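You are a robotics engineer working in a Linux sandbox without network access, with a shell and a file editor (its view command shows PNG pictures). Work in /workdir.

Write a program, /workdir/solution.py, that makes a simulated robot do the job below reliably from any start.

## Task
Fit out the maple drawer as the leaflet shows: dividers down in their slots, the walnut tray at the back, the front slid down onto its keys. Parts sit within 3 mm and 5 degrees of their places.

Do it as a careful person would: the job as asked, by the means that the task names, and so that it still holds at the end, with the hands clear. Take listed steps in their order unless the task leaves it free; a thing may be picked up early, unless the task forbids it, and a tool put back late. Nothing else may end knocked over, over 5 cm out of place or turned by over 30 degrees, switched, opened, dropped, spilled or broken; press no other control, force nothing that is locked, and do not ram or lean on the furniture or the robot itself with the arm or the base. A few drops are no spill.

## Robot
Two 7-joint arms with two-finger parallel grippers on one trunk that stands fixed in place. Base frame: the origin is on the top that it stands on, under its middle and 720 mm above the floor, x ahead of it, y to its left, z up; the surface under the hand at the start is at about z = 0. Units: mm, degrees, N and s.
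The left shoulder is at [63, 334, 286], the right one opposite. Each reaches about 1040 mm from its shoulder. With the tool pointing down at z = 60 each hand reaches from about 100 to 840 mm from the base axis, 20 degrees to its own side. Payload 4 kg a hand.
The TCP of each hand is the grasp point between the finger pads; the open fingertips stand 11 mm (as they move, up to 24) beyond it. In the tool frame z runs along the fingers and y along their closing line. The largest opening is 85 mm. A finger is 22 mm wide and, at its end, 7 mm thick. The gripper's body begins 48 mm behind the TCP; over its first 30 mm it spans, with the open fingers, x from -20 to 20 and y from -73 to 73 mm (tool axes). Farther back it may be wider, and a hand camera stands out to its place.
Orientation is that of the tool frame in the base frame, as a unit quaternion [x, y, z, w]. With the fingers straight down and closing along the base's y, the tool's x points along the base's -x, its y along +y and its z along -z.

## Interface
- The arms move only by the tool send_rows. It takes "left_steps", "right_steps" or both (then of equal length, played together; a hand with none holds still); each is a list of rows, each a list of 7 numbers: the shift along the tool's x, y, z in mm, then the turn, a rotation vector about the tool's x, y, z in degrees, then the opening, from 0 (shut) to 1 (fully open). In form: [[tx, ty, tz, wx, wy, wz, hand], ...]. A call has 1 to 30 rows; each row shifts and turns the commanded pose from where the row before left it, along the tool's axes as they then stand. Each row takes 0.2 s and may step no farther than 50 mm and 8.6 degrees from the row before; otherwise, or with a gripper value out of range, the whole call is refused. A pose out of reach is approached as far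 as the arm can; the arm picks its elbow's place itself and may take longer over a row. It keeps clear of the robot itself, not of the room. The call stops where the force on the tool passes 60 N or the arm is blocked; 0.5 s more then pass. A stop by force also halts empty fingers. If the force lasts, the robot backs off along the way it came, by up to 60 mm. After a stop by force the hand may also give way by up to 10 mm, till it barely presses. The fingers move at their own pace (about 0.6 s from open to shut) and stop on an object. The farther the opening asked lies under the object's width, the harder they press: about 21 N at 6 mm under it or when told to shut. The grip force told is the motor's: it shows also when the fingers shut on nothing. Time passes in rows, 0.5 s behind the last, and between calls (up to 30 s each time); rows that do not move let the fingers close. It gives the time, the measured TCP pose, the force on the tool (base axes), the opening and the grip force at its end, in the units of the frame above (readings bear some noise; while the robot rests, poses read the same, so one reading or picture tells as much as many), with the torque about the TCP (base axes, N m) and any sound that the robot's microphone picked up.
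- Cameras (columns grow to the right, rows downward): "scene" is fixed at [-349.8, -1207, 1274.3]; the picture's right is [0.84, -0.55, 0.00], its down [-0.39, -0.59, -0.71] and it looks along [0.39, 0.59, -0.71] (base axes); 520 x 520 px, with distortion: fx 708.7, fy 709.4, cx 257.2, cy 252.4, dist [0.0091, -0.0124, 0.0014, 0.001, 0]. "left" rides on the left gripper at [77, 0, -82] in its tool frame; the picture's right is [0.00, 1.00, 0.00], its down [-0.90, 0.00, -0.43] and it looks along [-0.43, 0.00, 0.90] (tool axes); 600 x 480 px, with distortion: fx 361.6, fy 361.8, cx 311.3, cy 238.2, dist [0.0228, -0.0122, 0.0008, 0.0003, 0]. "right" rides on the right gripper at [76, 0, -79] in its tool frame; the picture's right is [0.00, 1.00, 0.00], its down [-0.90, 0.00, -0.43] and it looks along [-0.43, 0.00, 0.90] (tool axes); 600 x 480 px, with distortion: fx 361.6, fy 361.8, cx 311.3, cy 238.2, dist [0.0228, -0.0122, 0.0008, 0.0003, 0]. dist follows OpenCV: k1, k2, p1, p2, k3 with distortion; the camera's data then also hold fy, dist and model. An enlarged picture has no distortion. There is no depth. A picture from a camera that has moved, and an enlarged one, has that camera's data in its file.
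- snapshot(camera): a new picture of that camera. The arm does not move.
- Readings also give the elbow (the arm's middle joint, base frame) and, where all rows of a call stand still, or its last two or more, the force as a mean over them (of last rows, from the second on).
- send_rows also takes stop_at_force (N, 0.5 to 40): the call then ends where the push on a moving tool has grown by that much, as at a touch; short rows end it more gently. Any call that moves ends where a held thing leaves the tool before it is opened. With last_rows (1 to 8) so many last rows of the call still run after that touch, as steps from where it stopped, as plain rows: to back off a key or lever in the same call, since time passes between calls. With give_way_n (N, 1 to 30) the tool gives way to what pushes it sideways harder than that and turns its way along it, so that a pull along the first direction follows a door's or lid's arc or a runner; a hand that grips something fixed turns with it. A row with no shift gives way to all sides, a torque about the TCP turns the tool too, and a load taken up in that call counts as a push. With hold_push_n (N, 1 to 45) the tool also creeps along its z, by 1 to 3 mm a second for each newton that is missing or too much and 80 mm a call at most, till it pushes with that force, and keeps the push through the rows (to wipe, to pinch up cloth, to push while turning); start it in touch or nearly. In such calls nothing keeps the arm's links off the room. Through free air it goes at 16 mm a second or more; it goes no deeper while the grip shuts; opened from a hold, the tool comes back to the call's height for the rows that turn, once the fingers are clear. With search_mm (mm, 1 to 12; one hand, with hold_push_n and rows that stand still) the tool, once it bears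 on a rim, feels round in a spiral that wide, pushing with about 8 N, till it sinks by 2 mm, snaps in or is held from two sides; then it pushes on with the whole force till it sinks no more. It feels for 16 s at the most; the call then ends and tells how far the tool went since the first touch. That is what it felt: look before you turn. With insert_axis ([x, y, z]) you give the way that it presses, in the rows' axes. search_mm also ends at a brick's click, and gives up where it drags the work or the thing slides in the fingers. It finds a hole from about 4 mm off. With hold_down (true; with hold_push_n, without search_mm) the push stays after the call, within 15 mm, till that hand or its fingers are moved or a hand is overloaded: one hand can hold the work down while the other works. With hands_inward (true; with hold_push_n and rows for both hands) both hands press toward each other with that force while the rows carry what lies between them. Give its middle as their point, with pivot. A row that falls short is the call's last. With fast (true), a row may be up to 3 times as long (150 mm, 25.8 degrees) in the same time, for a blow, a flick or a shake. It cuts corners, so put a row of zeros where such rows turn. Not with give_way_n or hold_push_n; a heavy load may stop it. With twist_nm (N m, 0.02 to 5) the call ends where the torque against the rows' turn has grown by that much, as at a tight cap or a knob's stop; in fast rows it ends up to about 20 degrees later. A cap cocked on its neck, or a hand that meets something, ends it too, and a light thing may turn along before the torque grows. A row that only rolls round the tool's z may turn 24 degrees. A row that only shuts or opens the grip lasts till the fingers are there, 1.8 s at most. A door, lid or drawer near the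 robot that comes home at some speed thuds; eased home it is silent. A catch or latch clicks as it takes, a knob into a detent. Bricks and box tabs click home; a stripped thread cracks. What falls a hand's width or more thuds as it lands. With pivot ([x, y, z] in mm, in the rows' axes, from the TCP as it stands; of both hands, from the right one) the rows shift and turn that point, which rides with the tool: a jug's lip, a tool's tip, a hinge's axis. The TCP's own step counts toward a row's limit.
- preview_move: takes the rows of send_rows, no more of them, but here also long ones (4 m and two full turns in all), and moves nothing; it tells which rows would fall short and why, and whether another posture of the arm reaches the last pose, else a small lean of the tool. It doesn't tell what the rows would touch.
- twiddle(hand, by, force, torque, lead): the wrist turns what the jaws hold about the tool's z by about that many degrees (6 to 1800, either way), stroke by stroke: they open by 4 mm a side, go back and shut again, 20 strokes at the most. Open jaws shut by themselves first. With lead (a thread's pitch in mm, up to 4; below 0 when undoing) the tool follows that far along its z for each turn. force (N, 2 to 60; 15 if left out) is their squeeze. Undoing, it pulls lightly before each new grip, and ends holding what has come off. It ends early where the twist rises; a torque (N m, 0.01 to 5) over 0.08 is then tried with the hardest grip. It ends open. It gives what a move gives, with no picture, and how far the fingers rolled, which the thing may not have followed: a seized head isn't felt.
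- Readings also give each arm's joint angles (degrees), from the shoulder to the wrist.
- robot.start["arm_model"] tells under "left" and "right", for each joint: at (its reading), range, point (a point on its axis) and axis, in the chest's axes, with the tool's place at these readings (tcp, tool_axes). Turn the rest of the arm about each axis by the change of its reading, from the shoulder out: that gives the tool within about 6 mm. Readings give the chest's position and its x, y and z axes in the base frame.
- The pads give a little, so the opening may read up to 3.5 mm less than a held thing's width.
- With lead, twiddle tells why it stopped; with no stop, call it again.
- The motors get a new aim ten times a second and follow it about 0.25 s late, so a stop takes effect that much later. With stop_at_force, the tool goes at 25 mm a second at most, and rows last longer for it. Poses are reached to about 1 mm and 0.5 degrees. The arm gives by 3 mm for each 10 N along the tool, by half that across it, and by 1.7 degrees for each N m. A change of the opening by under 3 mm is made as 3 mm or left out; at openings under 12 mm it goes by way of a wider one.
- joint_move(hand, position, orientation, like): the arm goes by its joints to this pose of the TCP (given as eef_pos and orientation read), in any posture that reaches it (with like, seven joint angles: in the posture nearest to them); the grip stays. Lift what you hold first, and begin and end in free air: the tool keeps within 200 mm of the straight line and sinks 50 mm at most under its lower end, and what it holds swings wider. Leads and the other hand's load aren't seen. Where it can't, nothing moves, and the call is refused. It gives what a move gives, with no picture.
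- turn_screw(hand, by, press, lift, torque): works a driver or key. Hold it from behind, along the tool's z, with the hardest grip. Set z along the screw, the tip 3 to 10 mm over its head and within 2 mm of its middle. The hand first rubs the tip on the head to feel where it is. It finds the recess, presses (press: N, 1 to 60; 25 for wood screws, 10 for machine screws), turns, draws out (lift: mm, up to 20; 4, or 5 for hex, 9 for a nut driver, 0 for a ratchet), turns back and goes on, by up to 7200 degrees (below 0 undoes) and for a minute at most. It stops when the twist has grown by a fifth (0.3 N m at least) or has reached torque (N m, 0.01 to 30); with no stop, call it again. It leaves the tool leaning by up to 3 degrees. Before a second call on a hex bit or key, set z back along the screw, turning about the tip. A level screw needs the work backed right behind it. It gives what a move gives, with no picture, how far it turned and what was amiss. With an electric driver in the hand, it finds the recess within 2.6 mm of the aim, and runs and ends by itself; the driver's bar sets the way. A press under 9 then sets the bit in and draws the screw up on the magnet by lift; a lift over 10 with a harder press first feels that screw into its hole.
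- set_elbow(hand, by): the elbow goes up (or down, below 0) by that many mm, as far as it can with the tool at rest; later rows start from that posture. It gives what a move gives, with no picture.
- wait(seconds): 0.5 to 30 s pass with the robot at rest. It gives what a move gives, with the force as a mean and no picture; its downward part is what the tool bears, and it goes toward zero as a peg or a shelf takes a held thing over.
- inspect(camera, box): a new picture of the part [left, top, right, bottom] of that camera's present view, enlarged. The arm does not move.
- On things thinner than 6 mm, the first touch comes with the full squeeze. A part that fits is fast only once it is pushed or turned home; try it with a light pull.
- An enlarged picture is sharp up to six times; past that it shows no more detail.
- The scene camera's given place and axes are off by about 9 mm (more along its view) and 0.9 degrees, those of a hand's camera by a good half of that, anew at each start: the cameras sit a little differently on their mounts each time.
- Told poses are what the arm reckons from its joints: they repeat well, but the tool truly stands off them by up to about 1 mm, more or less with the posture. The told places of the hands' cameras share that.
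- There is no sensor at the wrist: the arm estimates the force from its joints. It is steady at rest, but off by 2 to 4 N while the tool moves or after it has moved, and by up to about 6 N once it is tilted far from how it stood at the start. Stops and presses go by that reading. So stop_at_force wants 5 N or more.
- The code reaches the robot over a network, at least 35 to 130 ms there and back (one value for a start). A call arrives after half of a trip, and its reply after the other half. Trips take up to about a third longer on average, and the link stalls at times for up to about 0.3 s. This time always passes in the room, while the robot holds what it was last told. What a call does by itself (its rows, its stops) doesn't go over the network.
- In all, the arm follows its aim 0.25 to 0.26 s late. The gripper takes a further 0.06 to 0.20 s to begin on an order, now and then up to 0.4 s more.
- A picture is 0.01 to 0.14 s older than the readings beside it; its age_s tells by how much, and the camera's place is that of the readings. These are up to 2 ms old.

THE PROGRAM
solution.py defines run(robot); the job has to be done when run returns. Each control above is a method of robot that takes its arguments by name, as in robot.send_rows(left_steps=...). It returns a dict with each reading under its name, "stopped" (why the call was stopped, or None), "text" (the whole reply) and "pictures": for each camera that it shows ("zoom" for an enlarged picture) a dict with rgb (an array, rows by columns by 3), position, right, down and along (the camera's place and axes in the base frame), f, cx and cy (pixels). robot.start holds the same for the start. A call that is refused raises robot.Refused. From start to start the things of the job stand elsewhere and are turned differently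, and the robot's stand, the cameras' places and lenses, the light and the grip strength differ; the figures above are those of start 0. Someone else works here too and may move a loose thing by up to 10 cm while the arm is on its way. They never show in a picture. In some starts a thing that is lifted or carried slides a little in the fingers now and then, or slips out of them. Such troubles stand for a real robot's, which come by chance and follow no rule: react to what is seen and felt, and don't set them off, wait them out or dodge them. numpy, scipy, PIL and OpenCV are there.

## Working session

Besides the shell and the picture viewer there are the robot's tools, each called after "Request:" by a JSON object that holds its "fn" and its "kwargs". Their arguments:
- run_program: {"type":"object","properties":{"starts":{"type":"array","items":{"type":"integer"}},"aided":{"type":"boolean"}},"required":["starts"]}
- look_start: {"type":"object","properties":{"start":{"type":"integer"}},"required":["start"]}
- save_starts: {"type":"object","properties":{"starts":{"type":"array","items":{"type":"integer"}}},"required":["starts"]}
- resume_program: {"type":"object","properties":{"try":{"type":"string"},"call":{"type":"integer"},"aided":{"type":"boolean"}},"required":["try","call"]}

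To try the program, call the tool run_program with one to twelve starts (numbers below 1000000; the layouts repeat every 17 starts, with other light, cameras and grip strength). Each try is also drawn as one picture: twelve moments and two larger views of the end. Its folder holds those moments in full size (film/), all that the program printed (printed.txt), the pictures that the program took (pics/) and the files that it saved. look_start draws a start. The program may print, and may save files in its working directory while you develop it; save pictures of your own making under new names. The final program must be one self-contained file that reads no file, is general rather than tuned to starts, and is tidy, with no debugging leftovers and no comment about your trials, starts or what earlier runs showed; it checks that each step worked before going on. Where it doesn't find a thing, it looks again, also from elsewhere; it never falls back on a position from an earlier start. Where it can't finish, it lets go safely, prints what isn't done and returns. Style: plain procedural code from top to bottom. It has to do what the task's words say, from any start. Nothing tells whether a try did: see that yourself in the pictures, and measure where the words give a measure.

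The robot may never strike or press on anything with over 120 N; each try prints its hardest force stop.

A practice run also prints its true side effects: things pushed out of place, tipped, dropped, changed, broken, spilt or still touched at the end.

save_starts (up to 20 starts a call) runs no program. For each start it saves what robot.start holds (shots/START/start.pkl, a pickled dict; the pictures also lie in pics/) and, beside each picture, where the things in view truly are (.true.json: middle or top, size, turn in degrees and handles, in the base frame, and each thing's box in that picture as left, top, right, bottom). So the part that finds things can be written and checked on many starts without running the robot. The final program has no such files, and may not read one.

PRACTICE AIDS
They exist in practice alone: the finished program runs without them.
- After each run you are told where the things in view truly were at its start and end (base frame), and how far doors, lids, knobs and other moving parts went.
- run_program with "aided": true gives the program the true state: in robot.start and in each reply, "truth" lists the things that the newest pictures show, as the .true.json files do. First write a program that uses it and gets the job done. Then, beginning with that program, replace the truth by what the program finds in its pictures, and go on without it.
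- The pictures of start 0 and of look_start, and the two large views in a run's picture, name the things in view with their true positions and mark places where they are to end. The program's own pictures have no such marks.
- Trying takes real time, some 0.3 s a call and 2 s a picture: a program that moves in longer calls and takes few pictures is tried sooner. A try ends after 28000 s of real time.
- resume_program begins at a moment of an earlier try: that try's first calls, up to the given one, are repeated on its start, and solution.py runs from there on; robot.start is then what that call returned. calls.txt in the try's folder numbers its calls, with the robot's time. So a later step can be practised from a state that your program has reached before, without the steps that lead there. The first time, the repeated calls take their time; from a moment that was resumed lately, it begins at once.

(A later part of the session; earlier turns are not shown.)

Request:
{"fn": "run_program", "kwargs": {"starts": [4,13,14,15,16,17,18,26], "aided": true}}

```text
start 4: the program ran to its end; ended at 80 s after 63 calls; force stops 0; side effects: none; picture: runs/009_start4/film.png
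truly, at the start (base frame, mm): maple drawer box middle [384.0, -44.0, 43.0], turned 2.0 degrees; long divider middle [355.0, 150.0, 26.0], turned 0.0 degrees; long divider middle [355.0, 240.0, 26.0], turned 0.0 degrees; cross divider middle [355.0, 195.0, 26.0], turned 0.0 degrees; cross divider middle [355.0, 285.0, 26.0], turned 0.0 degrees; side divider middle [240.0, -415.0, 26.0], turned -90.0 degrees; side divider middle [326.0, -415.0, 26.0], turned -90.0 degrees; middle divider middle [283.0, -415.0, 26.0], turned -90.0 degrees; walnut top tray middle [329.0, -248.0, 17.0], turned 0.0 degrees; walnut slat middle [369.0, -415.0, 20.0], turned -90.0 degrees; walnut slat middle [412.0, -415.0, 20.0], turned -90.0 degrees; walnut slat middle [455.0, -415.0, 20.0], turned -90.0 degrees; sage drawer front middle [362.0, 460.0, 53.0], turned 11.0 degrees; drawer leaflet middle [665.0, -7.0, 133.0], turned -88.0 degrees
truly, at the end (base frame, mm): maple drawer box middle [384.0, -44.0, 43.0], turned 2.0 degrees; long divider middle [355.0, 150.0, 26.0], turned 0.0 degrees; long divider middle [355.0, 240.0, 26.0], turned 0.0 degrees; cross divider middle [355.0, 195.0, 26.0], turned 0.0 degrees; cross divider middle [355.0, 285.0, 26.0], turned 0.0 degrees; side divider middle [240.0, -415.0, 26.0], turned -90.0 degrees; side divider middle [326.0, -415.0, 26.0], turned -90.0 degrees; middle divider middle [283.0, -415.0, 26.0], turned -90.0 degrees; walnut top tray middle [329.0, -248.0, 17.0], turned 0.0 degrees; walnut slat middle [369.0, -415.0, 20.0], turned -90.0 degrees; walnut slat middle [412.0, -415.0, 20.0], turned -90.0 degrees; walnut slat middle [455.0, -415.0, 20.0], turned -90.0 degrees; sage drawer front middle [362.0, 460.0, 53.0], turned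 11.0 degrees; drawer leaflet middle [665.0, -7.0, 133.0], turned -88.0 degrees
85.2
29.6
15.6
9.6
5.6

start 13: the program ran to its end; ended at 58 s after 40 calls; force stops 0; side effects: none; picture: runs/009_start13/film.png
truly, at the start (base frame, mm): maple drawer box middle [386.0, -47.0, 43.0], turned -170.0 degrees; long divider middle [355.0, 150.0, 26.0], turned 0.0 degrees; long divider middle [355.0, 240.0, 26.0], turned 0.0 degrees; cross divider middle [355.0, 195.0, 26.0], turned 0.0 degrees; cross divider middle [355.0, 285.0, 26.0], turned 0.0 degrees; side divider middle [240.0, -415.0, 26.0], turned -90.0 degrees; side divider middle [326.0, -415.0, 26.0], turned -90.0 degrees; middle divider middle [283.0, -415.0, 26.0], turned -90.0 degrees; walnut top tray middle [325.0, -294.0, 17.0], turned -1.0 degrees; walnut slat middle [369.0, -415.0, 20.0], turned -90.0 degrees; walnut slat middle [412.0, -415.0, 20.0], turned -90.0 degrees; walnut slat middle [455.0, -415.0, 20.0], turned -90.0 degrees; sage drawer front middle [548.0, 423.0, 53.0], turned 152.0 degrees; drawer leaflet middle [674.0, -50.0, 133.0], turned -90.0 degrees
truly, at the end (base frame, mm): maple drawer box middle [386.0, -47.0, 43.0], turned -170.0 degrees; long divider middle [355.0, 150.0, 26.0], turned 0.0 degrees; long divider middle [355.0, 240.0, 26.0], turned 0.0 degrees; cross divider middle [355.0, 195.0, 26.0], turned 0.0 degrees; cross divider middle [355.0, 285.0, 26.0], turned 0.0 degrees; side divider middle [240.0, -415.0, 26.0], turned -90.0 degrees; side divider middle [326.0, -415.0, 26.0], turned -90.0 degrees; middle divider middle [283.0, -415.0, 26.0], turned -90.0 degrees; walnut top tray middle [325.0, -294.0, 17.0], turned -1.0 degrees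; walnut slat middle [369.0, -415.0, 20.0], turned -90.0 degrees; walnut slat middle [412.0, -415.0, 20.0], turned -90.0 degrees; walnut slat middle [455.0, -415.0, 20.0], turned -90.0 degrees; sage drawer front middle [548.0, 423.0, 53.0], turned 152.0 degrees

start 14: the program ran to its end; ended at 60 s after 40 calls; force stops 0; side effects: none; picture: runs/009_start14/film.png
truly, at the start (base frame, mm): maple drawer box middle [230.0, 36.0, 43.0], turned -171.0 degrees; long divider middle [355.0, 250.0, 26.0], turned 0.0 degrees; long divider middle [355.0, 340.0, 26.0], turned 0.0 degrees; cross divider middle [355.0, 295.0, 26.0], turned 0.0 degrees; cross divider middle [355.0, 385.0, 26.0], turned 0.0 degrees; side divider middle [240.0, -315.0, 26.0], turned -90.0 degrees; side divider middle [326.0, -315.0, 26.0], turned -90.0 degrees; middle divider middle [283.0, -315.0, 26.0], turned -90.0 degrees; walnut top tray middle [355.0, -185.0, 17.0], turned 0.0 degrees; walnut slat middle [369.0, -315.0, 20.0], turned -90.0 degrees; walnut slat middle [412.0, -315.0, 20.0], turned -90.0 degrees; walnut slat middle [455.0, -315.0, 20.0], turned -90.0 degrees; sage drawer front middle [383.0, 552.0, 56.0], turned -122.0 degrees; drawer leaflet middle [637.0, 33.0, 133.0], turned -96.0 degrees
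truly, at the end (base frame, mm): maple drawer box middle [230.0, 36.0, 43.0], turned -171.0 degrees; long divider middle [355.0, 250.0, 26.0], turned 0.0 degrees; long divider middle [355.0, 340.0, 26.0], turned 0.0 degrees; cross divider middle [355.0, 295.0, 26.0], turned 0.0 degrees; cross divider middle [355.0, 385.0, 26.0], turned 0.0 degrees; side divider middle [240.0, -315.0, 26.0], turned -90.0 degrees; side divider middle [326.0, -315.0, 26.0], turned -90.0 degrees; middle divider middle [283.0, -315.0, 26.0], turned -90.0 degrees; walnut top tray middle [355.0, -185.0, 17.0], turned 0.0 degrees; walnut slat middle [369.0, -315.0, 20.0], turned -90.0 degrees; walnut slat middle [412.0, -315.0, 20.0], turned -90.0 degrees; walnut slat middle [455.0, -315.0, 20.0], turned -90.0 degrees; sage drawer front middle [383.0, 552.0, 56.0], turned -122.0 degrees

start 15: the program ran to its end; ended at 57 s after 40 calls; force stops 0; side effects: none; picture: runs/009_start15/film.png
truly, at the start (base frame, mm): maple drawer box middle [408.0, -10.0, 43.0], turned -93.0 degrees; long divider middle [355.0, 200.0, 26.0], turned 0.0 degrees; long divider middle [355.0, 290.0, 26.0], turned 0.0 degrees; cross divider middle [355.0, 245.0, 26.0], turned 0.0 degrees; cross divider middle [355.0, 335.0, 26.0], turned 0.0 degrees; side divider middle [240.0, -365.0, 26.0], turned -90.0 degrees; side divider middle [326.0, -365.0, 26.0], turned -90.0 degrees; middle divider middle [283.0, -365.0, 26.0], turned -90.0 degrees; walnut top tray middle [379.0, -236.0, 17.0], turned 2.0 degrees; walnut slat middle [369.0, -365.0, 20.0], turned -90.0 degrees; walnut slat middle [412.0, -365.0, 20.0], turned -90.0 degrees; walnut slat middle [455.0, -365.0, 20.0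], turned -90.0 degrees; sage drawer front middle [422.0, 505.0, 53.0], turned 161.0 degrees; drawer leaflet middle [677.0, -10.0, 133.0], turned -90.0 degrees
truly, at the end (base frame, mm): maple drawer box middle [408.0, -10.0, 43.0], turned -93.0 degrees; long divider middle [355.0, 200.0, 26.0], turned 0.0 degrees; long divider middle [355.0, 290.0, 26.0], turned 0.0 degrees; cross divider middle [355.0, 245.0, 26.0], turned 0.0 degrees; cross divider middle [355.0, 335.0, 26.0], turned 0.0 degrees; side divider middle [240.0, -365.0, 26.0], turned -90.0 degrees; side divider middle [326.0, -365.0, 26.0], turned -90.0 degrees; middle divider middle [283.0, -365.0, 26.0], turned -90.0 degrees; walnut top tray middle [379.0, -236.0, 17.0], turned 2.0 degrees; walnut slat middle [369.0, -365.0, 20.0], turned -90.0 degrees; walnut slat middle [412.0, -365.0, 20.0], turned -90.0 degrees; walnut slat middle [455.0, -365.0, 20.0], turned -90.0 degrees; sage drawer front middle [422.0, 505.0, 53.0], turned 161.0 degrees

start 16: the program ran to its end; ended at 58 s after 40 calls; force stops 0; side effects: none; picture: runs/009_start16/film.png
truly, at the start (base frame, mm): maple drawer box middle [365.0, -31.0, 43.0], turned -95.0 degrees; long divider middle [355.0, 150.0, 26.0], turned 0.0 degrees; long divider middle [355.0, 240.0, 26.0], turned 0.0 degrees; cross divider middle [355.0, 195.0, 26.0], turned 0.0 degrees; cross divider middle [355.0, 285.0, 26.0], turned 0.0 degrees; side divider middle [240.0, -415.0, 26.0], turned -90.0 degrees; side divider middle [326.0, -415.0, 26.0], turned -90.0 degrees; middle divider middle [283.0, -415.0, 26.0], turned -90.0 degrees; walnut top tray middle [316.0, -288.0, 17.0], turned -4.0 degrees; walnut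 slat middle [369.0, -415.0, 20.0], turned -90.0 degrees; walnut slat middle [412.0, -415.0, 20.0], turned -90.0 degrees; walnut slat middle [455.0, -415.0, 20.0], turned -90.0 degrees; sage drawer front middle [355.0, 364.0, 59.0], turned -180.0 degrees; drawer leaflet middle [652.0, -51.0, 133.0], turned -85.0 degrees
truly, at the end (base frame, mm): maple drawer box middle [365.0, -31.0, 43.0], turned -95.0 degrees; long divider middle [355.0, 150.0, 26.0], turned 0.0 degrees; long divider middle [355.0, 240.0, 26.0], turned 0.0 degrees; cross divider middle [355.0, 195.0, 26.0], turned 0.0 degrees; cross divider middle [355.0, 285.0, 26.0], turned 0.0 degrees; side divider middle [240.0, -415.0, 26.0], turned -90.0 degrees; side divider middle [326.0, -415.0, 26.0], turned -90.0 degrees; middle divider middle [283.0, -415.0, 26.0], turned -90.0 degrees; walnut top tray middle [316.0, -288.0, 17.0], turned -4.0 degrees; walnut slat middle [369.0, -415.0, 20.0], turned -90.0 degrees; walnut slat middle [412.0, -415.0, 20.0], turned -90.0 degrees; walnut slat middle [455.0, -415.0, 20.0], turned -90.0 degrees; sage drawer front middle [355.0, 364.0, 59.0], turned -180.0 degrees

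start 17: the program ran to its end; ended at 63 s after 40 calls; force stops 0; side effects: none; picture: runs/009_start17/film.png
truly, at the start (base frame, mm): maple drawer box middle [384.0, -163.0, 43.0], turned 172.0 degrees; long divider middle [355.0, 50.0, 26.0], turned 0.0 degrees; long divider middle [355.0, 140.0, 26.0], turned 0.0 degrees; cross divider middle [355.0, 95.0, 26.0], turned 0.0 degrees; cross divider middle [355.0, 185.0, 26.0], turned 0.0 degrees; side divider middle [240.0, -515.0, 26.0], turned -90.0 degrees; side divider middle [326.0, -515.0, 26.0], turned -90.0 degrees; middle divider middle [283.0, -515.0, 26.0], turned -90.0 degrees; walnut top tray middle [303.0, -389.0, 17.0], turned 4.0 degrees; walnut slat middle [369.0, -515.0, 20.0], turned -90.0 degrees; walnut slat middle [412.0, -515.0, 20.0], turned -90.0 degrees; walnut slat middle [455.0, -515.0, 20.0], turned -90.0 degrees; sage drawer front middle [355.0, 263.0, 59.0], turned 180.0 degrees; drawer leaflet middle [674.0, -150.0, 133.0], turned -90.0 degrees
truly, at the end (base frame, mm): maple drawer box middle [384.0, -163.0, 43.0], turned 172.0 degrees; long divider middle [355.0, 50.0, 26.0], turned 0.0 degrees; long divider middle [355.0, 140.0, 26.0], turned 0.0 degrees; cross divider middle [355.0, 95.0, 26.0], turned 0.0 degrees; cross divider middle [355.0, 185.0, 26.0], turned 0.0 degrees; side divider middle [240.0, -515.0, 26.0], turned -90.0 degrees; side divider middle [326.0, -515.0, 26.0], turned -90.0 degrees; middle divider middle [283.0, -515.0, 26.0], turned -90.0 degrees; walnut top tray middle [303.0, -389.0, 17.0], turned 4.0 degrees; walnut slat middle [369.0, -515.0, 20.0], turned -90.0 degrees; walnut slat middle [412.0, -515.0, 20.0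], turned -90.0 degrees; walnut slat middle [455.0, -515.0, 20.0], turned -90.0 degrees; sage drawer front middle [355.0, 263.0, 59.0], turned 180.0 degrees

start 18: the program ran to its end; ended at 59 s after 40 calls; force stops 0; side effects: none; picture: runs/009_start18/film.png
truly, at the start (base frame, mm): maple drawer box middle [375.0, -153.0, 43.0], turned -87.0 degrees; long divider middle [305.0, 50.0, 26.0], turned 0.0 degrees; long divider middle [305.0, 140.0, 26.0], turned 0.0 degrees; cross divider middle [305.0, 95.0, 26.0], turned 0.0 degrees; cross divider middle [305.0, 185.0, 26.0], turned 0.0 degrees; side divider middle [190.0, -515.0, 26.0], turned -90.0 degrees; side divider middle [276.0, -515.0, 26.0], turned -90.0 degrees; middle divider middle [233.0, -515.0, 26.0], turned -90.0 degrees; walnut top tray middle [328.0, -388.0, 17.0], turned 1.0 degrees; walnut slat middle [319.0, -515.0, 20.0], turned -90.0 degrees; walnut slat middle [362.0, -515.0, 20.0], turned -90.0 degrees; walnut slat middle [405.0, -515.0, 20.0], turned -90.0 degrees; sage drawer front middle [305.0, 263.0, 59.0], turned 180.0 degrees; drawer leaflet middle [624.0, -150.0, 133.0], turned -90.0 degrees
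truly, at the end (base frame, mm): maple drawer box middle [375.0, -153.0, 43.0], turned -87.0 degrees; long divider middle [305.0, 50.0, 26.0], turned 0.0 degrees; long divider middle [305.0, 140.0, 26.0], turned 0.0 degrees; cross divider middle [305.0, 95.0, 26.0], turned 0.0 degrees; cross divider middle [305.0, 185.0, 26.0], turned 0.0 degrees; side divider middle [190.0, -515.0, 26.0], turned -90.0 degrees; side divider middle [276.0, -515.0, 26.0], turned -90.0 degrees; middle divider middle [233.0, -515.0, 26.0], turned -90.0 degrees; walnut top tray middle [328.0, -388.0, 17.0], turned 1.0 degrees; walnut slat middle [319.0, -515.0, 20.0], turned -90.0 degrees; walnut slat middle [362.0, -515.0, 20.0], turned -90.0 degrees; walnut slat middle [405.0, -515.0, 20.0], turned -90.0 degrees; sage drawer front middle [305.0, 263.0, 59.0], turned 180.0 degrees

start 26: the program ran to its end; ended at 57 s after 40 calls; force stops 0; side effects: none; picture: runs/009_start26/film.png
truly, at the start (base frame, mm): maple drawer box middle [328.0, 47.0, 43.0], turned 0.0 degrees; long divider middle [355.0, 200.0, 26.0], turned 0.0 degrees; long divider middle [355.0, 290.0, 26.0], turned 0.0 degrees; cross divider middle [355.0, 245.0, 26.0], turned 0.0 degrees; cross divider middle [355.0, 335.0, 26.0], turned 0.0 degrees; side divider middle [240.0, -365.0, 26.0], turned -90.0 degrees; side divider middle [326.0, -365.0, 26.0], turned -90.0 degrees; middle divider middle [283.0, -365.0, 26.0], turned -90.0 degrees; walnut top tray middle [300.0, -193.0, 17.0], turned -7.0 degrees; walnut slat middle [369.0, -365.0, 20.0], turned -90.0 degrees; walnut slat middle [412.0, -365.0, 20.0], turned -90.0 degrees; walnut slat middle [455.0, -365.0, 20.0],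 turned -90.0 degrees; sage drawer front middle [355.0, 413.0, 59.0], turned 180.0 degrees; drawer leaflet middle [657.0, 121.0, 133.0], turned -89.0 degrees
truly, at the end (base frame, mm): maple drawer box middle [328.0, 47.0, 43.0], turned 0.0 degrees; long divider middle [355.0, 200.0, 26.0], turned 0.0 degrees; long divider middle [355.0, 290.0, 26.0], turned 0.0 degrees; cross divider middle [355.0, 245.0, 26.0], turned 0.0 degrees; cross divider middle [355.0, 335.0, 26.0], turned 0.0 degrees; side divider middle [240.0, -365.0, 26.0], turned -90.0 degrees; side divider middle [326.0, -365.0, 26.0], turned -90.0 degrees; middle divider middle [283.0, -365.0, 26.0], turned -90.0 degrees; walnut top tray middle [300.0, -193.0, 17.0], turned -7.0 degrees; walnut slat middle [369.0, -365.0, 20.0], turned -90.0 degrees; walnut slat middle [412.0, -365.0, 20.0], turned -90.0 degrees; walnut slat middle [455.0, -365.0, 20.0], turned -90.0 degrees; sage drawer front middle [355.0, 413.0, 59.0], turned 180.0 degrees
left hand out of reach, approached as far as the arm can: row 1 (row 1: the arm would meet the robot's body; short by 7.0 mm and 8.0 degrees)
right hand out of reach, approached as far as the arm can: row 6 (row 6: the arm would meet the other arm; short by 5.0 mm and 1.0 degrees)
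right hand out of reach, approached as far as the arm can: row 2 (row 2: the arm would meet the robot's body; short by 7.0 mm and 8.0 degrees)
```

```bash
cd /workdir; ls; ls runs; cat solution.py
```

```text
dev
pics
runs
shots
solution.py
start0
002_start1
003_start4
004_start4
005_start4
006_start4
007_start4
008_start0
008_start1
008_start10
008_start11
008_start12
008_start2
008_start3
008_start5
008_start6
008_start7
008_start8
008_start9
009_start13
009_start14
009_start15
009_start16
009_start17
009_start18
009_start26
009_start4
import numpy as np, cv2, json, pickle
from scipy.spatial.transform import Rotation as Rot

class S: pass

def pose_of(r, hand):
    return np.array(r[hand+'_eef_pos'], float), Rot.from_quat(r[hand+'_orientation']).as_matrix()

def down(yaw, pitch=0.0):
    # yaw 0: as at the start
    return Rot.from_euler('z', yaw, degrees=True).as_matrix() @ np.diag([-1.,1,-1]) @ Rot.from_euler('y', pitch, degrees=True).as_matrix()

def rows_to(p0,R0,p1,R1,op,step=40.,turn=8.):
    rv = Rot.from_matrix(R0.T@R1).as_rotvec(degrees=True)
    n = int(max(1,np.ceil(np.linalg.norm(p1-p0)/step),np.ceil(np.linalg.norm(rv)/turn)))
    rows=[];R=R0
    for i in range(n):
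        rows.append([*(R.T@(p1-p0)/n), *(rv/n), op])
        R = R@Rot.from_rotvec(rv/n,degrees=True).as_matrix()
    return [[float(x) for x in r] for r in rows]

def go(robot,hand,p,R,op=1.0,**kw):
    p0,R0=pose_of(S.r,hand)
    rows=rows_to(p0,R0,np.array(p,float),R,op)
    for i in range(0,len(rows),30):
        S.r=robot.send_rows(**{hand+'_steps':rows[i:i+30]},**kw)
        if S.r['stopped']: print('stopped',S.r['stopped'])
    return S.r

def save(name,pic):
    cv2.imwrite(name+'.png',pic['rgb'][:,:,::-1])
    json.dump({k:(v.tolist() if hasattr(v,'tolist') else v) for k,v in pic.items() if k!='rgb'},open(name+'.json','w'))

def proj(pic,P):
    d=np.array(P,float)-pic['position']
    return np.array([pic['cx']+pic['f']*d@pic['right']/(d@pic['along']),pic['cy']+pic['f']*d@pic['down']/(d@pic['along'])])

SHOTS=[]
def shot(robot,hand,name,zooms=(),half=50):
    r=robot.wait(seconds=0.5); S.r=r
    p=robot.snapshot(camera=hand)['pictures'][hand]
    rd={k:v for k,v in r.items() if k.startswith(hand)}
    SHOTS.append(dict(name=name,hand=hand,pic=p,read=rd)); save(name,p)
    for i,P in enumerate(zooms):
        u,v=proj(p,P); u=int(np.clip(u,half,600-half)); v=int(np.clip(v,half*.8,480-half*.8))
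        z=robot.inspect(camera=hand,box=[u-half,int(v-half*.8),u+half,int(v+half*.8)])['pictures']['zoom']
        SHOTS.append(dict(name=f'{name}_z{i}',hand=hand,pic=z,read=rd)); save(f'{name}_z{i}',z)
    pickle.dump(SHOTS,open('shots.pkl','wb'))
    return p

def aim(target,yaw,pitch,dist):
    R=down(yaw,pitch)
    d=np.array([-np.sin(np.radians(17)),0,np.cos(np.radians(17))])
    return np.array(target,float)-R@(np.array([77,0,-82.])+dist*d),R
np.set_printoptions(precision=3,suppress=True,linewidth=200)
def cam(robot,hand):
    p=robot.inspect(camera=hand,box=[300,200,320,216])['pictures']['zoom']
    M=np.eye(4);M[:3,:3]=Rot.from_matrix(np.stack([p['right'],p['down'],p['along']],1)).as_matrix();M[:3,3]=p['position']
    Y=np.eye(4);a=np.radians(25.5);Y[:3,:3]=np.array([[0,1,0],[-np.cos(a),0,-np.sin(a)],[-np.sin(a),0,np.cos(a)]]).T;Y[:3,3]=[76.8,0,-81]
    return M@np.linalg.inv(Y)
def rel(A,B):
    M=np.linalg.inv(A)@B
    return np.r_[M[:3,3],Rot.from_matrix(M[:3,:3]).as_rotvec(degrees=True)]
def wrap(a): return (a+180)%360-180
def az(hand,p): return np.degrees(np.arctan2(p[1]-(330 if hand=='left' else -330),p[0]-60))
def trip(robot,hand,p,yaw,pitch,op=1.):
    p0,R0=pose_of(S.r,hand);p=np.array(p,float)
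    y0=np.degrees(np.arctan2(-R0[0,1],R0[1,1]));t0=np.degrees(np.arcsin(R0[2,0]))
    q=S.r[hand+'_joint angles'][6]*(1 if hand=='left' else -1)
    r0=-q+wrap(y0-az(hand,p0)-180+q); r1=wrap(yaw-az(hand,p)-180)
    dy=r1-r0+az(hand,p)-az(hand,p0)
    n=int(max(1,np.ceil(np.linalg.norm(p-p0)/40),np.ceil(np.hypot(dy,pitch-t0)/8)))
    rows=[];pa,Ra=p0,R0
    for i in range(1,n+1):
        pb,Rb=p0+(p-p0)*i/n,down(y0+dy*i/n,t0+(pitch-t0)*i/n)
        rows.append([*map(float,Ra.T@(pb-pa)),*map(float,Rot.from_matrix(Ra.T@Rb).as_rotvec(degrees=True)),op]);pa,Ra=pb,Rb
    for i in range(0,n,30):
        S.r=robot.send_rows(**{hand+'_steps':rows[i:i+30]})
        for l in S.r['text'].split('\n'):
            if 'reach' in l or S.r['stopped']: print(l)
    print(hand,p.round(),yaw,pitch,S.r[hand+'_joint angles'],S.r[hand+'_elbow'],file=open('log.txt','a'))
def view(robot,hand,name,target,yaw,pitch,dist):
    trip(robot,hand,aim(target,yaw,pitch,dist)[0],yaw,pitch); shot(robot,hand,name)
def save(*a): pass
def run(robot):
    S.r=robot.start
    tr={}
    def note():
        for t in SHOTS[-1].get('truth',[]): pass
    for h in('left','right'):
        p,R=pose_of(S.r,h); go(robot,h,[p[0],p[1],400],R)
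    view(robot,'left','S0',[380,450,0],180,13,600)
    view(robot,'right','S3',[380,-400,0],180,13,600)
    view(robot,'left','S1',[380,150,0],180,13,600)
    r=robot.snapshot(camera='scene'); truth=r['truth']+robot.start['truth']
    b=[t for t in truth if 'box' in t['name']][0]
    B=[b['centre'][0],b['centre'][1],85]
    for k,(yaw,pitch,dist) in enumerate([(225,13,330),(135,25,330),(45,13,330)]):
        view(robot,'left',f'L{k}',B,yaw,pitch,dist)
    for i,y in enumerate((0,)):
        t=[t for t in truth if 'cross' in t['name']]
        if t: view(robot,'left','rackL',[t[0]['centre'][0],t[0]['centre'][1]+22,40],90,0,330)
    trip(robot,'left',[350,480,400],180,0)
    view(robot,'right','S2',[380,-120,0],180,13,600)
    for k,(yaw,pitch,dist) in enumerate([(135,13,330),(225,25,330),(315,13,330)]):
        view(robot,'right',f'R{k}',B,yaw,pitch,dist)
    t=[t for t in truth if 'middle' in t['name']]
    if t: view(robot,'right','rackR',[t[0]['centre'][0]+60,t[0]['centre'][1]+40,40],180,0,330)
    if abs(B[0]-384)<1 and abs(B[1]+44)<1:
        trip(robot,'right',[350,-300,350],90,0)
        go(robot,'right',[380,-130,330],down(90,-60))
        trip(robot,'left',[380,150,340],90,0)
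        for o in (85,30,16,10,6):
            S.r=robot.send_rows(left_steps=[[0,0,0,0,0,0,o/85]]); print(S.r['left_opening'])
            shot(robot,'right',f'grip{o}',[[380,150,365]],130); SHOTS[-1]['left']=dict(S.r)
    for s in SHOTS: s['pic']['rgb']=cv2.imencode('.png',s['pic']['rgb'])[1]
    pickle.dump(SHOTS,open('shots.pkl','wb'))
```

```bash
cd /workdir; cat dev/lib0.py dev/lib1.py dev/fit0.py; ls /tmp/*.py; cat runs/009_start26/log.txt | head -80
```

```text
import numpy as np, cv2, json, pickle
from scipy.spatial.transform import Rotation as Rot

class S: pass

def pose_of(r, hand):
    return np.array(r[hand+'_eef_pos'], float), Rot.from_quat(r[hand+'_orientation']).as_matrix()

def down(yaw, pitch=0.0):
    # yaw 0: as at the start
    return Rot.from_euler('z', yaw, degrees=True).as_matrix() @ np.diag([-1.,1,-1]) @ Rot.from_euler('y', pitch, degrees=True).as_matrix()

def rows_to(p0,R0,p1,R1,op,step=40.,turn=8.):
    rv = Rot.from_matrix(R0.T@R1).as_rotvec(degrees=True)
    n = int(max(1,np.ceil(np.linalg.norm(p1-p0)/step),np.ceil(np.linalg.norm(rv)/turn)))
    rows=[];R=R0
    for i in range(n):
        rows.append([*(R.T@(p1-p0)/n), *(rv/n), op])
        R = R@Rot.from_rotvec(rv/n,degrees=True).as_matrix()
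    return [[float(x) for x in r] for r in rows]

def go(robot,hand,p,R,op=1.0,**kw):
    p0,R0=pose_of(S.r,hand)
    rows=rows_to(p0,R0,np.array(p,float),R,op)
    for i in range(0,len(rows),30):
        S.r=robot.send_rows(**{hand+'_steps':rows[i:i+30]},**kw)
        if S.r['stopped']: print('stopped',S.r['stopped'])
    return S.r

def save(name,pic):
    cv2.imwrite(name+'.png',pic['rgb'][:,:,::-1])
    json.dump({k:(v.tolist() if hasattr(v,'tolist') else v) for k,v in pic.items() if k!='rgb'},open(name+'.json','w'))

def proj(pic,P):
    d=np.array(P,float)-pic['position']
    return np.array([pic['cx']+pic['f']*d@pic['right']/(d@pic['along']),pic['cy']+pic['f']*d@pic['down']/(d@pic['along'])])

SHOTS=[]
def shot(robot,hand,name,zooms=(),half=50):
    r=robot.wait(seconds=0.5); S.r=r
    p=robot.snapshot(camera=hand)['pictures'][hand]
    rd={k:v for k,v in r.items() if k.startswith(hand)}
    SHOTS.append(dict(name=name,hand=hand,pic=p,read=rd)); save(name,p)
    for i,P in enumerate(zooms):
        u,v=proj(p,P); u=int(np.clip(u,half,600-half)); v=int(np.clip(v,half*.8,480-half*.8))
        z=robot.inspect(camera=hand,box=[u-half,int(v-half*.8),u+half,int(v+half*.8)])['pictures']['zoom']
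        SHOTS.append(dict(name=f'{name}_z{i}',hand=hand,pic=z,read=rd)); save(f'{name}_z{i}',z)
    pickle.dump(SHOTS,open('shots.pkl','wb'))
    return p

def aim(target,yaw,pitch,dist):
    R=down(yaw,pitch)
    d=np.array([-np.sin(np.radians(17)),0,np.cos(np.radians(17))])
    return np.array(target,float)-R@(np.array([77,0,-82.])+dist*d),R
import numpy as np, cv2, json, pickle
from scipy.spatial.transform import Rotation as Rot

class S: pass

def pose_of(r, hand):
    return np.array(r[hand+'_eef_pos'], float), Rot.from_quat(r[hand+'_orientation']).as_matrix()

def down(yaw, pitch=0.0):
    # yaw 0: as at the start
    return Rot.from_euler('z', yaw, degrees=True).as_matrix() @ np.diag([-1.,1,-1]) @ Rot.from_euler('y', pitch, degrees=True).as_matrix()

def rows_to(p0,R0,p1,R1,op,step=40.,turn=8.):
    rv = Rot.from_matrix(R0.T@R1).as_rotvec(degrees=True)
    n = int(max(1,np.ceil(np.linalg.norm(p1-p0)/step),np.ceil(np.linalg.norm(rv)/turn)))
    rows=[];R=R0
    for i in range(n):
        rows.append([*(R.T@(p1-p0)/n), *(rv/n), op])
        R = R@Rot.from_rotvec(rv/n,degrees=True).as_matrix()
    return [[float(x) for x in r] for r in rows]

def go(robot,hand,p,R,op=1.0,**kw):
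    p0,R0=pose_of(S.r,hand)
    rows=rows_to(p0,R0,np.array(p,float),R,op)
    for i in range(0,len(rows),30):
        S.r=robot.send_rows(**{hand+'_steps':rows[i:i+30]},**kw)
        if S.r['stopped']: print('stopped',S.r['stopped'])
    return S.r

def save(name,pic):
    cv2.imwrite(name+'.png',pic['rgb'][:,:,::-1])
    json.dump({k:(v.tolist() if hasattr(v,'tolist') else v) for k,v in pic.items() if k!='rgb'},open(name+'.json','w'))

def proj(pic,P):
    d=np.array(P,float)-pic['position']
    return np.array([pic['cx']+pic['f']*d@pic['right']/(d@pic['along']),pic['cy']+pic['f']*d@pic['down']/(d@pic['along'])])

SHOTS=[]
def shot(robot,hand,name,zooms=(),half=50):
    r=robot.wait(seconds=0.5); S.r=r
    p=robot.snapshot(camera=hand)['pictures'][hand]
    rd={k:v for k,v in r.items() if k.startswith(hand)}
    SHOTS.append(dict(name=name,hand=hand,pic=p,read=rd)); save(name,p)
    for i,P in enumerate(zooms):
        u,v=proj(p,P); u=int(np.clip(u,half,600-half)); v=int(np.clip(v,half*.8,480-half*.8))
        z=robot.inspect(camera=hand,box=[u-half,int(v-half*.8),u+half,int(v+half*.8)])['pictures']['zoom']
        SHOTS.append(dict(name=f'{name}_z{i}',hand=hand,pic=z,read=rd)); save(f'{name}_z{i}',z)
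    pickle.dump(SHOTS,open('shots.pkl','wb'))
    return p

def aim(target,yaw,pitch,dist):
    R=down(yaw,pitch)
    d=np.array([-np.sin(np.radians(17)),0,np.cos(np.radians(17))])
    return np.array(target,float)-R@(np.array([77,0,-82.])+dist*d),R
np.set_printoptions(precision=3,suppress=True,linewidth=200)
def cam(robot,hand):
    p=robot.inspect(camera=hand,box=[300,200,320,216])['pictures']['zoom']
    M=np.eye(4);M[:3,:3]=Rot.from_matrix(np.stack([p['right'],p['down'],p['along']],1)).as_matrix();M[:3,3]=p['position']
    Y=np.eye(4);a=np.radians(25.5);Y[:3,:3]=np.array([[0,1,0],[-np.cos(a),0,-np.sin(a)],[-np.sin(a),0,np.cos(a)]]).T;Y[:3,3]=[76.8,0,-81]
    return M@np.linalg.inv(Y)
def rel(A,B):
    M=np.linalg.inv(A)@B
    return np.r_[M[:3,3],Rot.from_matrix(M[:3,:3]).as_rotvec(degrees=True)]
import pickle,numpy as np,cv2
from scipy.spatial.transform import Rotation as Rot
from scipy.optimize import least_squares
np.set_printoptions(precision=3,suppress=True,linewidth=200)
def T(R=np.eye(3),p=(0,0,0)):
    M=np.eye(4);M[:3,:3]=R;M[:3,3]=p;return M
def Tz(x,y,yaw,z=0): return T(Rot.from_euler('z',yaw,degrees=True).as_matrix(),(x,y,z))
def Texp(v): return T(Rot.from_rotvec(v[3:],degrees=True).as_matrix(),v[:3])
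def Tlog(M): return np.r_[M[:3,3],Rot.from_matrix(M[:3,:3]).as_rotvec(degrees=True)]
inv=np.linalg.inv
def camT(p): return T(Rot.from_matrix(np.stack([p['right'],p['down'],p['along']],1)).as_matrix(),p['position'])
def ap(M,P): return P@M[:3,:3].T+M[:3,3]
def pix(p,Q):
    x,y=Q[...,0]/Q[...,2],Q[...,1]/Q[...,2]
    if 'dist' in p:
        k1,k2,p1,p2,k3=p['dist'];r=x*x+y*y;g=1+r*(k1+r*(k2+r*k3))
        x,y=x*g+2*p1*x*y+p2*(r+2*x*x),y*g+p1*(r+2*y*y)+2*p2*x*y
    return np.stack([p['cx']+p['f']*x,p['cy']+p.get('fy',p['f'])*y],-1)
def ray(p,uv):
    K=np.array([[p['f'],0,p['cx']],[0,p.get('fy',p['f']),p['cy']],[0,0,1]])
    xy=cv2.undistortPoints(np.array(uv,float).reshape(-1,1,2),K,np.array(p.get('dist',np.zeros(5)),float)).reshape(-1,2)
    return np.c_[xy,np.ones(len(xy))]
def hidden(eye,P,blocks):
    out=np.zeros(len(P),bool)
    d=eye-P
    d=np.where(np.abs(d)<1e-9,1e-9,d)
    for lo,hi in blocks:
        a=(np.array(lo)+.15-P)/d;b=(np.array(hi)-.15-P)/d
        t0=np.minimum(a,b).max(1);t1=np.maximum(a,b).min(1)
        out|=(t1>np.maximum(t0,0))&(t0<1)
    return out
def search(p,M,P,D,rng):
    uv=pix(p,ap(M,P));t=pix(p,ap(M,P+.1*D))-uv;t/=np.linalg.norm(t,axis=1)[:,None]
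    n=np.c_[-t[:,1],t[:,0]]
    s=np.arange(-rng-1.5,rng+1.51,.5)
    img=p['rgb'].astype(np.float32)
    prof=0
    for k in(-2,-1,0,1,2):
        g=(uv[:,None]+s[None,:,None]*n[:,None]+k*t[:,None]).astype(np.float32)
        prof=prof+cv2.remap(img,g[...,0],g[...,1],cv2.INTER_CUBIC)/5
    g=np.linalg.norm(prof[:,2:]-prof[:,:-2],axis=2); s=s[1:-1]
    pk=(g[:,1:-1]>=g[:,:-2])&(g[:,1:-1]>g[:,2:])
    sc=g[:,1:-1]*pk*np.exp(-.5*(s[1:-1]/rng)**2)
    i=sc.argmax(1)+1;r=np.arange(len(i))
    a,b,c=g[r,i-1],g[r,i],g[r,i+1]
    off=s[i]+.5*.5*(a-c)/np.minimum(a-2*b+c,-1e-6)
    ok=(sc.max(1)>6)&(uv[:,0]>rng+3)&(uv[:,0]<596-rng)&(uv[:,1]>rng+3)&(uv[:,1]<475-rng)
    return uv+off[:,None]*n,n,ok,b
def fingers(p):
    m=np.zeros((480,600),np.uint8)
    cv2.fillPoly(m,[np.array([[0,400],[85,305],[110,288],[205,288],[205,380],[165,480],[0,480]]),np.array([[600,400],[520,305],[495,288],[425,288],[425,380],[465,480],[600,480]])],1)
    return m
BOX=dict(X=150,Y=125,x=138,y=113,H=85,F=8,sx=46,w=3.5,d=4,s0=-45.5,s1=11.5,s2=60.5)
def box_segs(q):
    X,Y,x,y,H,F,w,d=[q[k] for k in 'X Y x y H F w d'.split()]
    S=[]
    for sg in(1,-1):
        S+=[((-X+2,sg*Y,H),(X-2,sg*Y,H),'outY'),((sg*X,-Y+2,H),(sg*X,Y-2,H),'outX')]
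        for z,nm in((H,'in'),(F,'floor')):
            e=[-x+2,-q['sx']-w-2,-q['sx']+w+2,q['sx']-w-2,q['sx']+w+2,x-2]
            S+=[((e[i],sg*y,z),(e[i+1],sg*y,z),nm+'Y') for i in(0,2,4)]
            e=[-y+2]+[q[k]+u*(w+2) for k in('s0','s1','s2') for u in(-1,1)]+[y-2]
            S+=[((sg*x,e[i],z),(sg*x,e[i+1],z),nm+'X') for i in(0,2,4,6)]
        for u in(1,-1):
            for c in(-q['sx'],q['sx']): S.append(((c+u*w,sg*y,F+3),(c+u*w,sg*y,H-3),'slotY'))
            for k in('s0','s1','s2'): S.append(((sg*x,q[k]+u*w,F+3),(sg*x,q[k]+u*w,H-3),'slotX'))
    return S
BLOCKS=[((-150,-125,0),(150,-113,85)),((-150,113,0),(150,125,85)),((-150,-125,0),(-138,125,85)),((138,-125,0),(150,125,85))]
def samples(S,counts=None,step=5):
    P=[];D=[];N=[];C=[]
    for k,(a,b,nm) in enumerate(S):
        a=np.array(a,float);b=np.array(b,float);L=np.linalg.norm(b-a)
        n=counts[k] if counts else max(1,int(L/step));C.append(n)
        f=(np.arange(n)+.5)/n
        P.append(a+f[:,None]*(b-a));D.append(np.tile((b-a)/L,(n,1)));N+=[nm]*n
    return np.vstack(P),np.vstack(D),np.array(N),C
def measure(p,M,P,D,rng,blocks):
    q,n,ok,g=search(p,M,P,D,rng)
    ok&=~hidden(inv(M)[:3,3],P,blocks)
    if 'dist' in p: ok&=fingers(p)[np.clip(q[:,1],0,479).astype(int),np.clip(q[:,0],0,599).astype(int)]==0
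    return q,n,ok
def draw(p,M,P,name,q=None,sc=2):
    im=cv2.resize(p['rgb'][:,:,::-1].copy(),None,fx=sc,fy=sc,interpolation=cv2.INTER_CUBIC)
    for u in pix(p,ap(M,P)): cv2.circle(im,tuple(int(round(v*16)) for v in (u+.5)*sc-.5),16,(255,0,0),-1,cv2.LINE_AA,4)
    if q is not None:
        for u in q: cv2.circle(im,tuple(int(round(v*16)) for v in (u+.5)*sc-.5),12,(0,0,255),-1,cv2.LINE_AA,4)
    cv2.imwrite(name,im)
/tmp/a.py
/tmp/b.py
/tmp/c.py
left [365. 450. 501.] 180 13 [-90.1, -6.5, -51.9, 75.3, -13.2, 98.1, 34.7] [52.1, 277.1, 703.1]
right [ 365. -400.  501.] 180 13 [-63.9, -8.3, -36.0, 77.8, -11.3, 97.1, 24.8] [26.0, -274.9, 702.1]
left [365. 150. 501.] 180 13 [-83.5, -30.7, -61.3, 71.2, -33.2, 107.7, 8.0] [27.0, 113.0, 645.0]
left [304.  23. 317.] 225 13 [-78.8, -63.8, -57.2, 88.8, -51.0, 109.4, -37.7] [-21.9, -40.9, 467.0]
left [271. 104. 305.] 135 25 [-79.0, -63.6, -57.3, 88.9, -51.0, 109.4, -37.5] [-21.0, -40.8, 467.8]
left [352.  71. 317.] 45 13 [-100.8, -29.3, -100.9, 89.6, -37.8, 94.2, 136.1] [86.9, 120.1, 650.1]
left [355. 248. 274.] 90 0 [-98.2, -31.9, -77.1, 109.4, -31.8, 80.2, 119.2] [82.0, 103.1, 639.8]
left [350. 480. 400.] 180 0 [-146.2, -32.5, -70.2, 85.8, -31.1, 104.3, 70.8] [247.2, 193.1, 636.9]
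right [ 365. -120.  501.] 180 13 [-76.7, -20.5, -80.3, 68.5, -18.7, 100.8, -11.1] [14.0, -183.1, 678.1]
right [304.  71. 317.] 135 13 [-77.0, -48.3, -81.4, 73.8, -39.5, 100.1, -55.0] [-21.9, -21.8, 561.2]
right [271. -10. 305.] 225 25 [-73.3, -47.1, -81.0, 77.7, -37.7, 95.7, -48.1] [-39.9, -34.1, 568.0]
right [352.  23. 317.] 315 13 [-110.9, -26.0, -132.1, 79.9, -31.2, 87.3, 114.5] [112.0, -147.8, 662.0]
right [ 362. -325.  274.] 180 0 [-109.7, -18.2, -89.0, 109.5, -19.1, 72.0, 27.0] [95.0, -197.0, 684.0]
```

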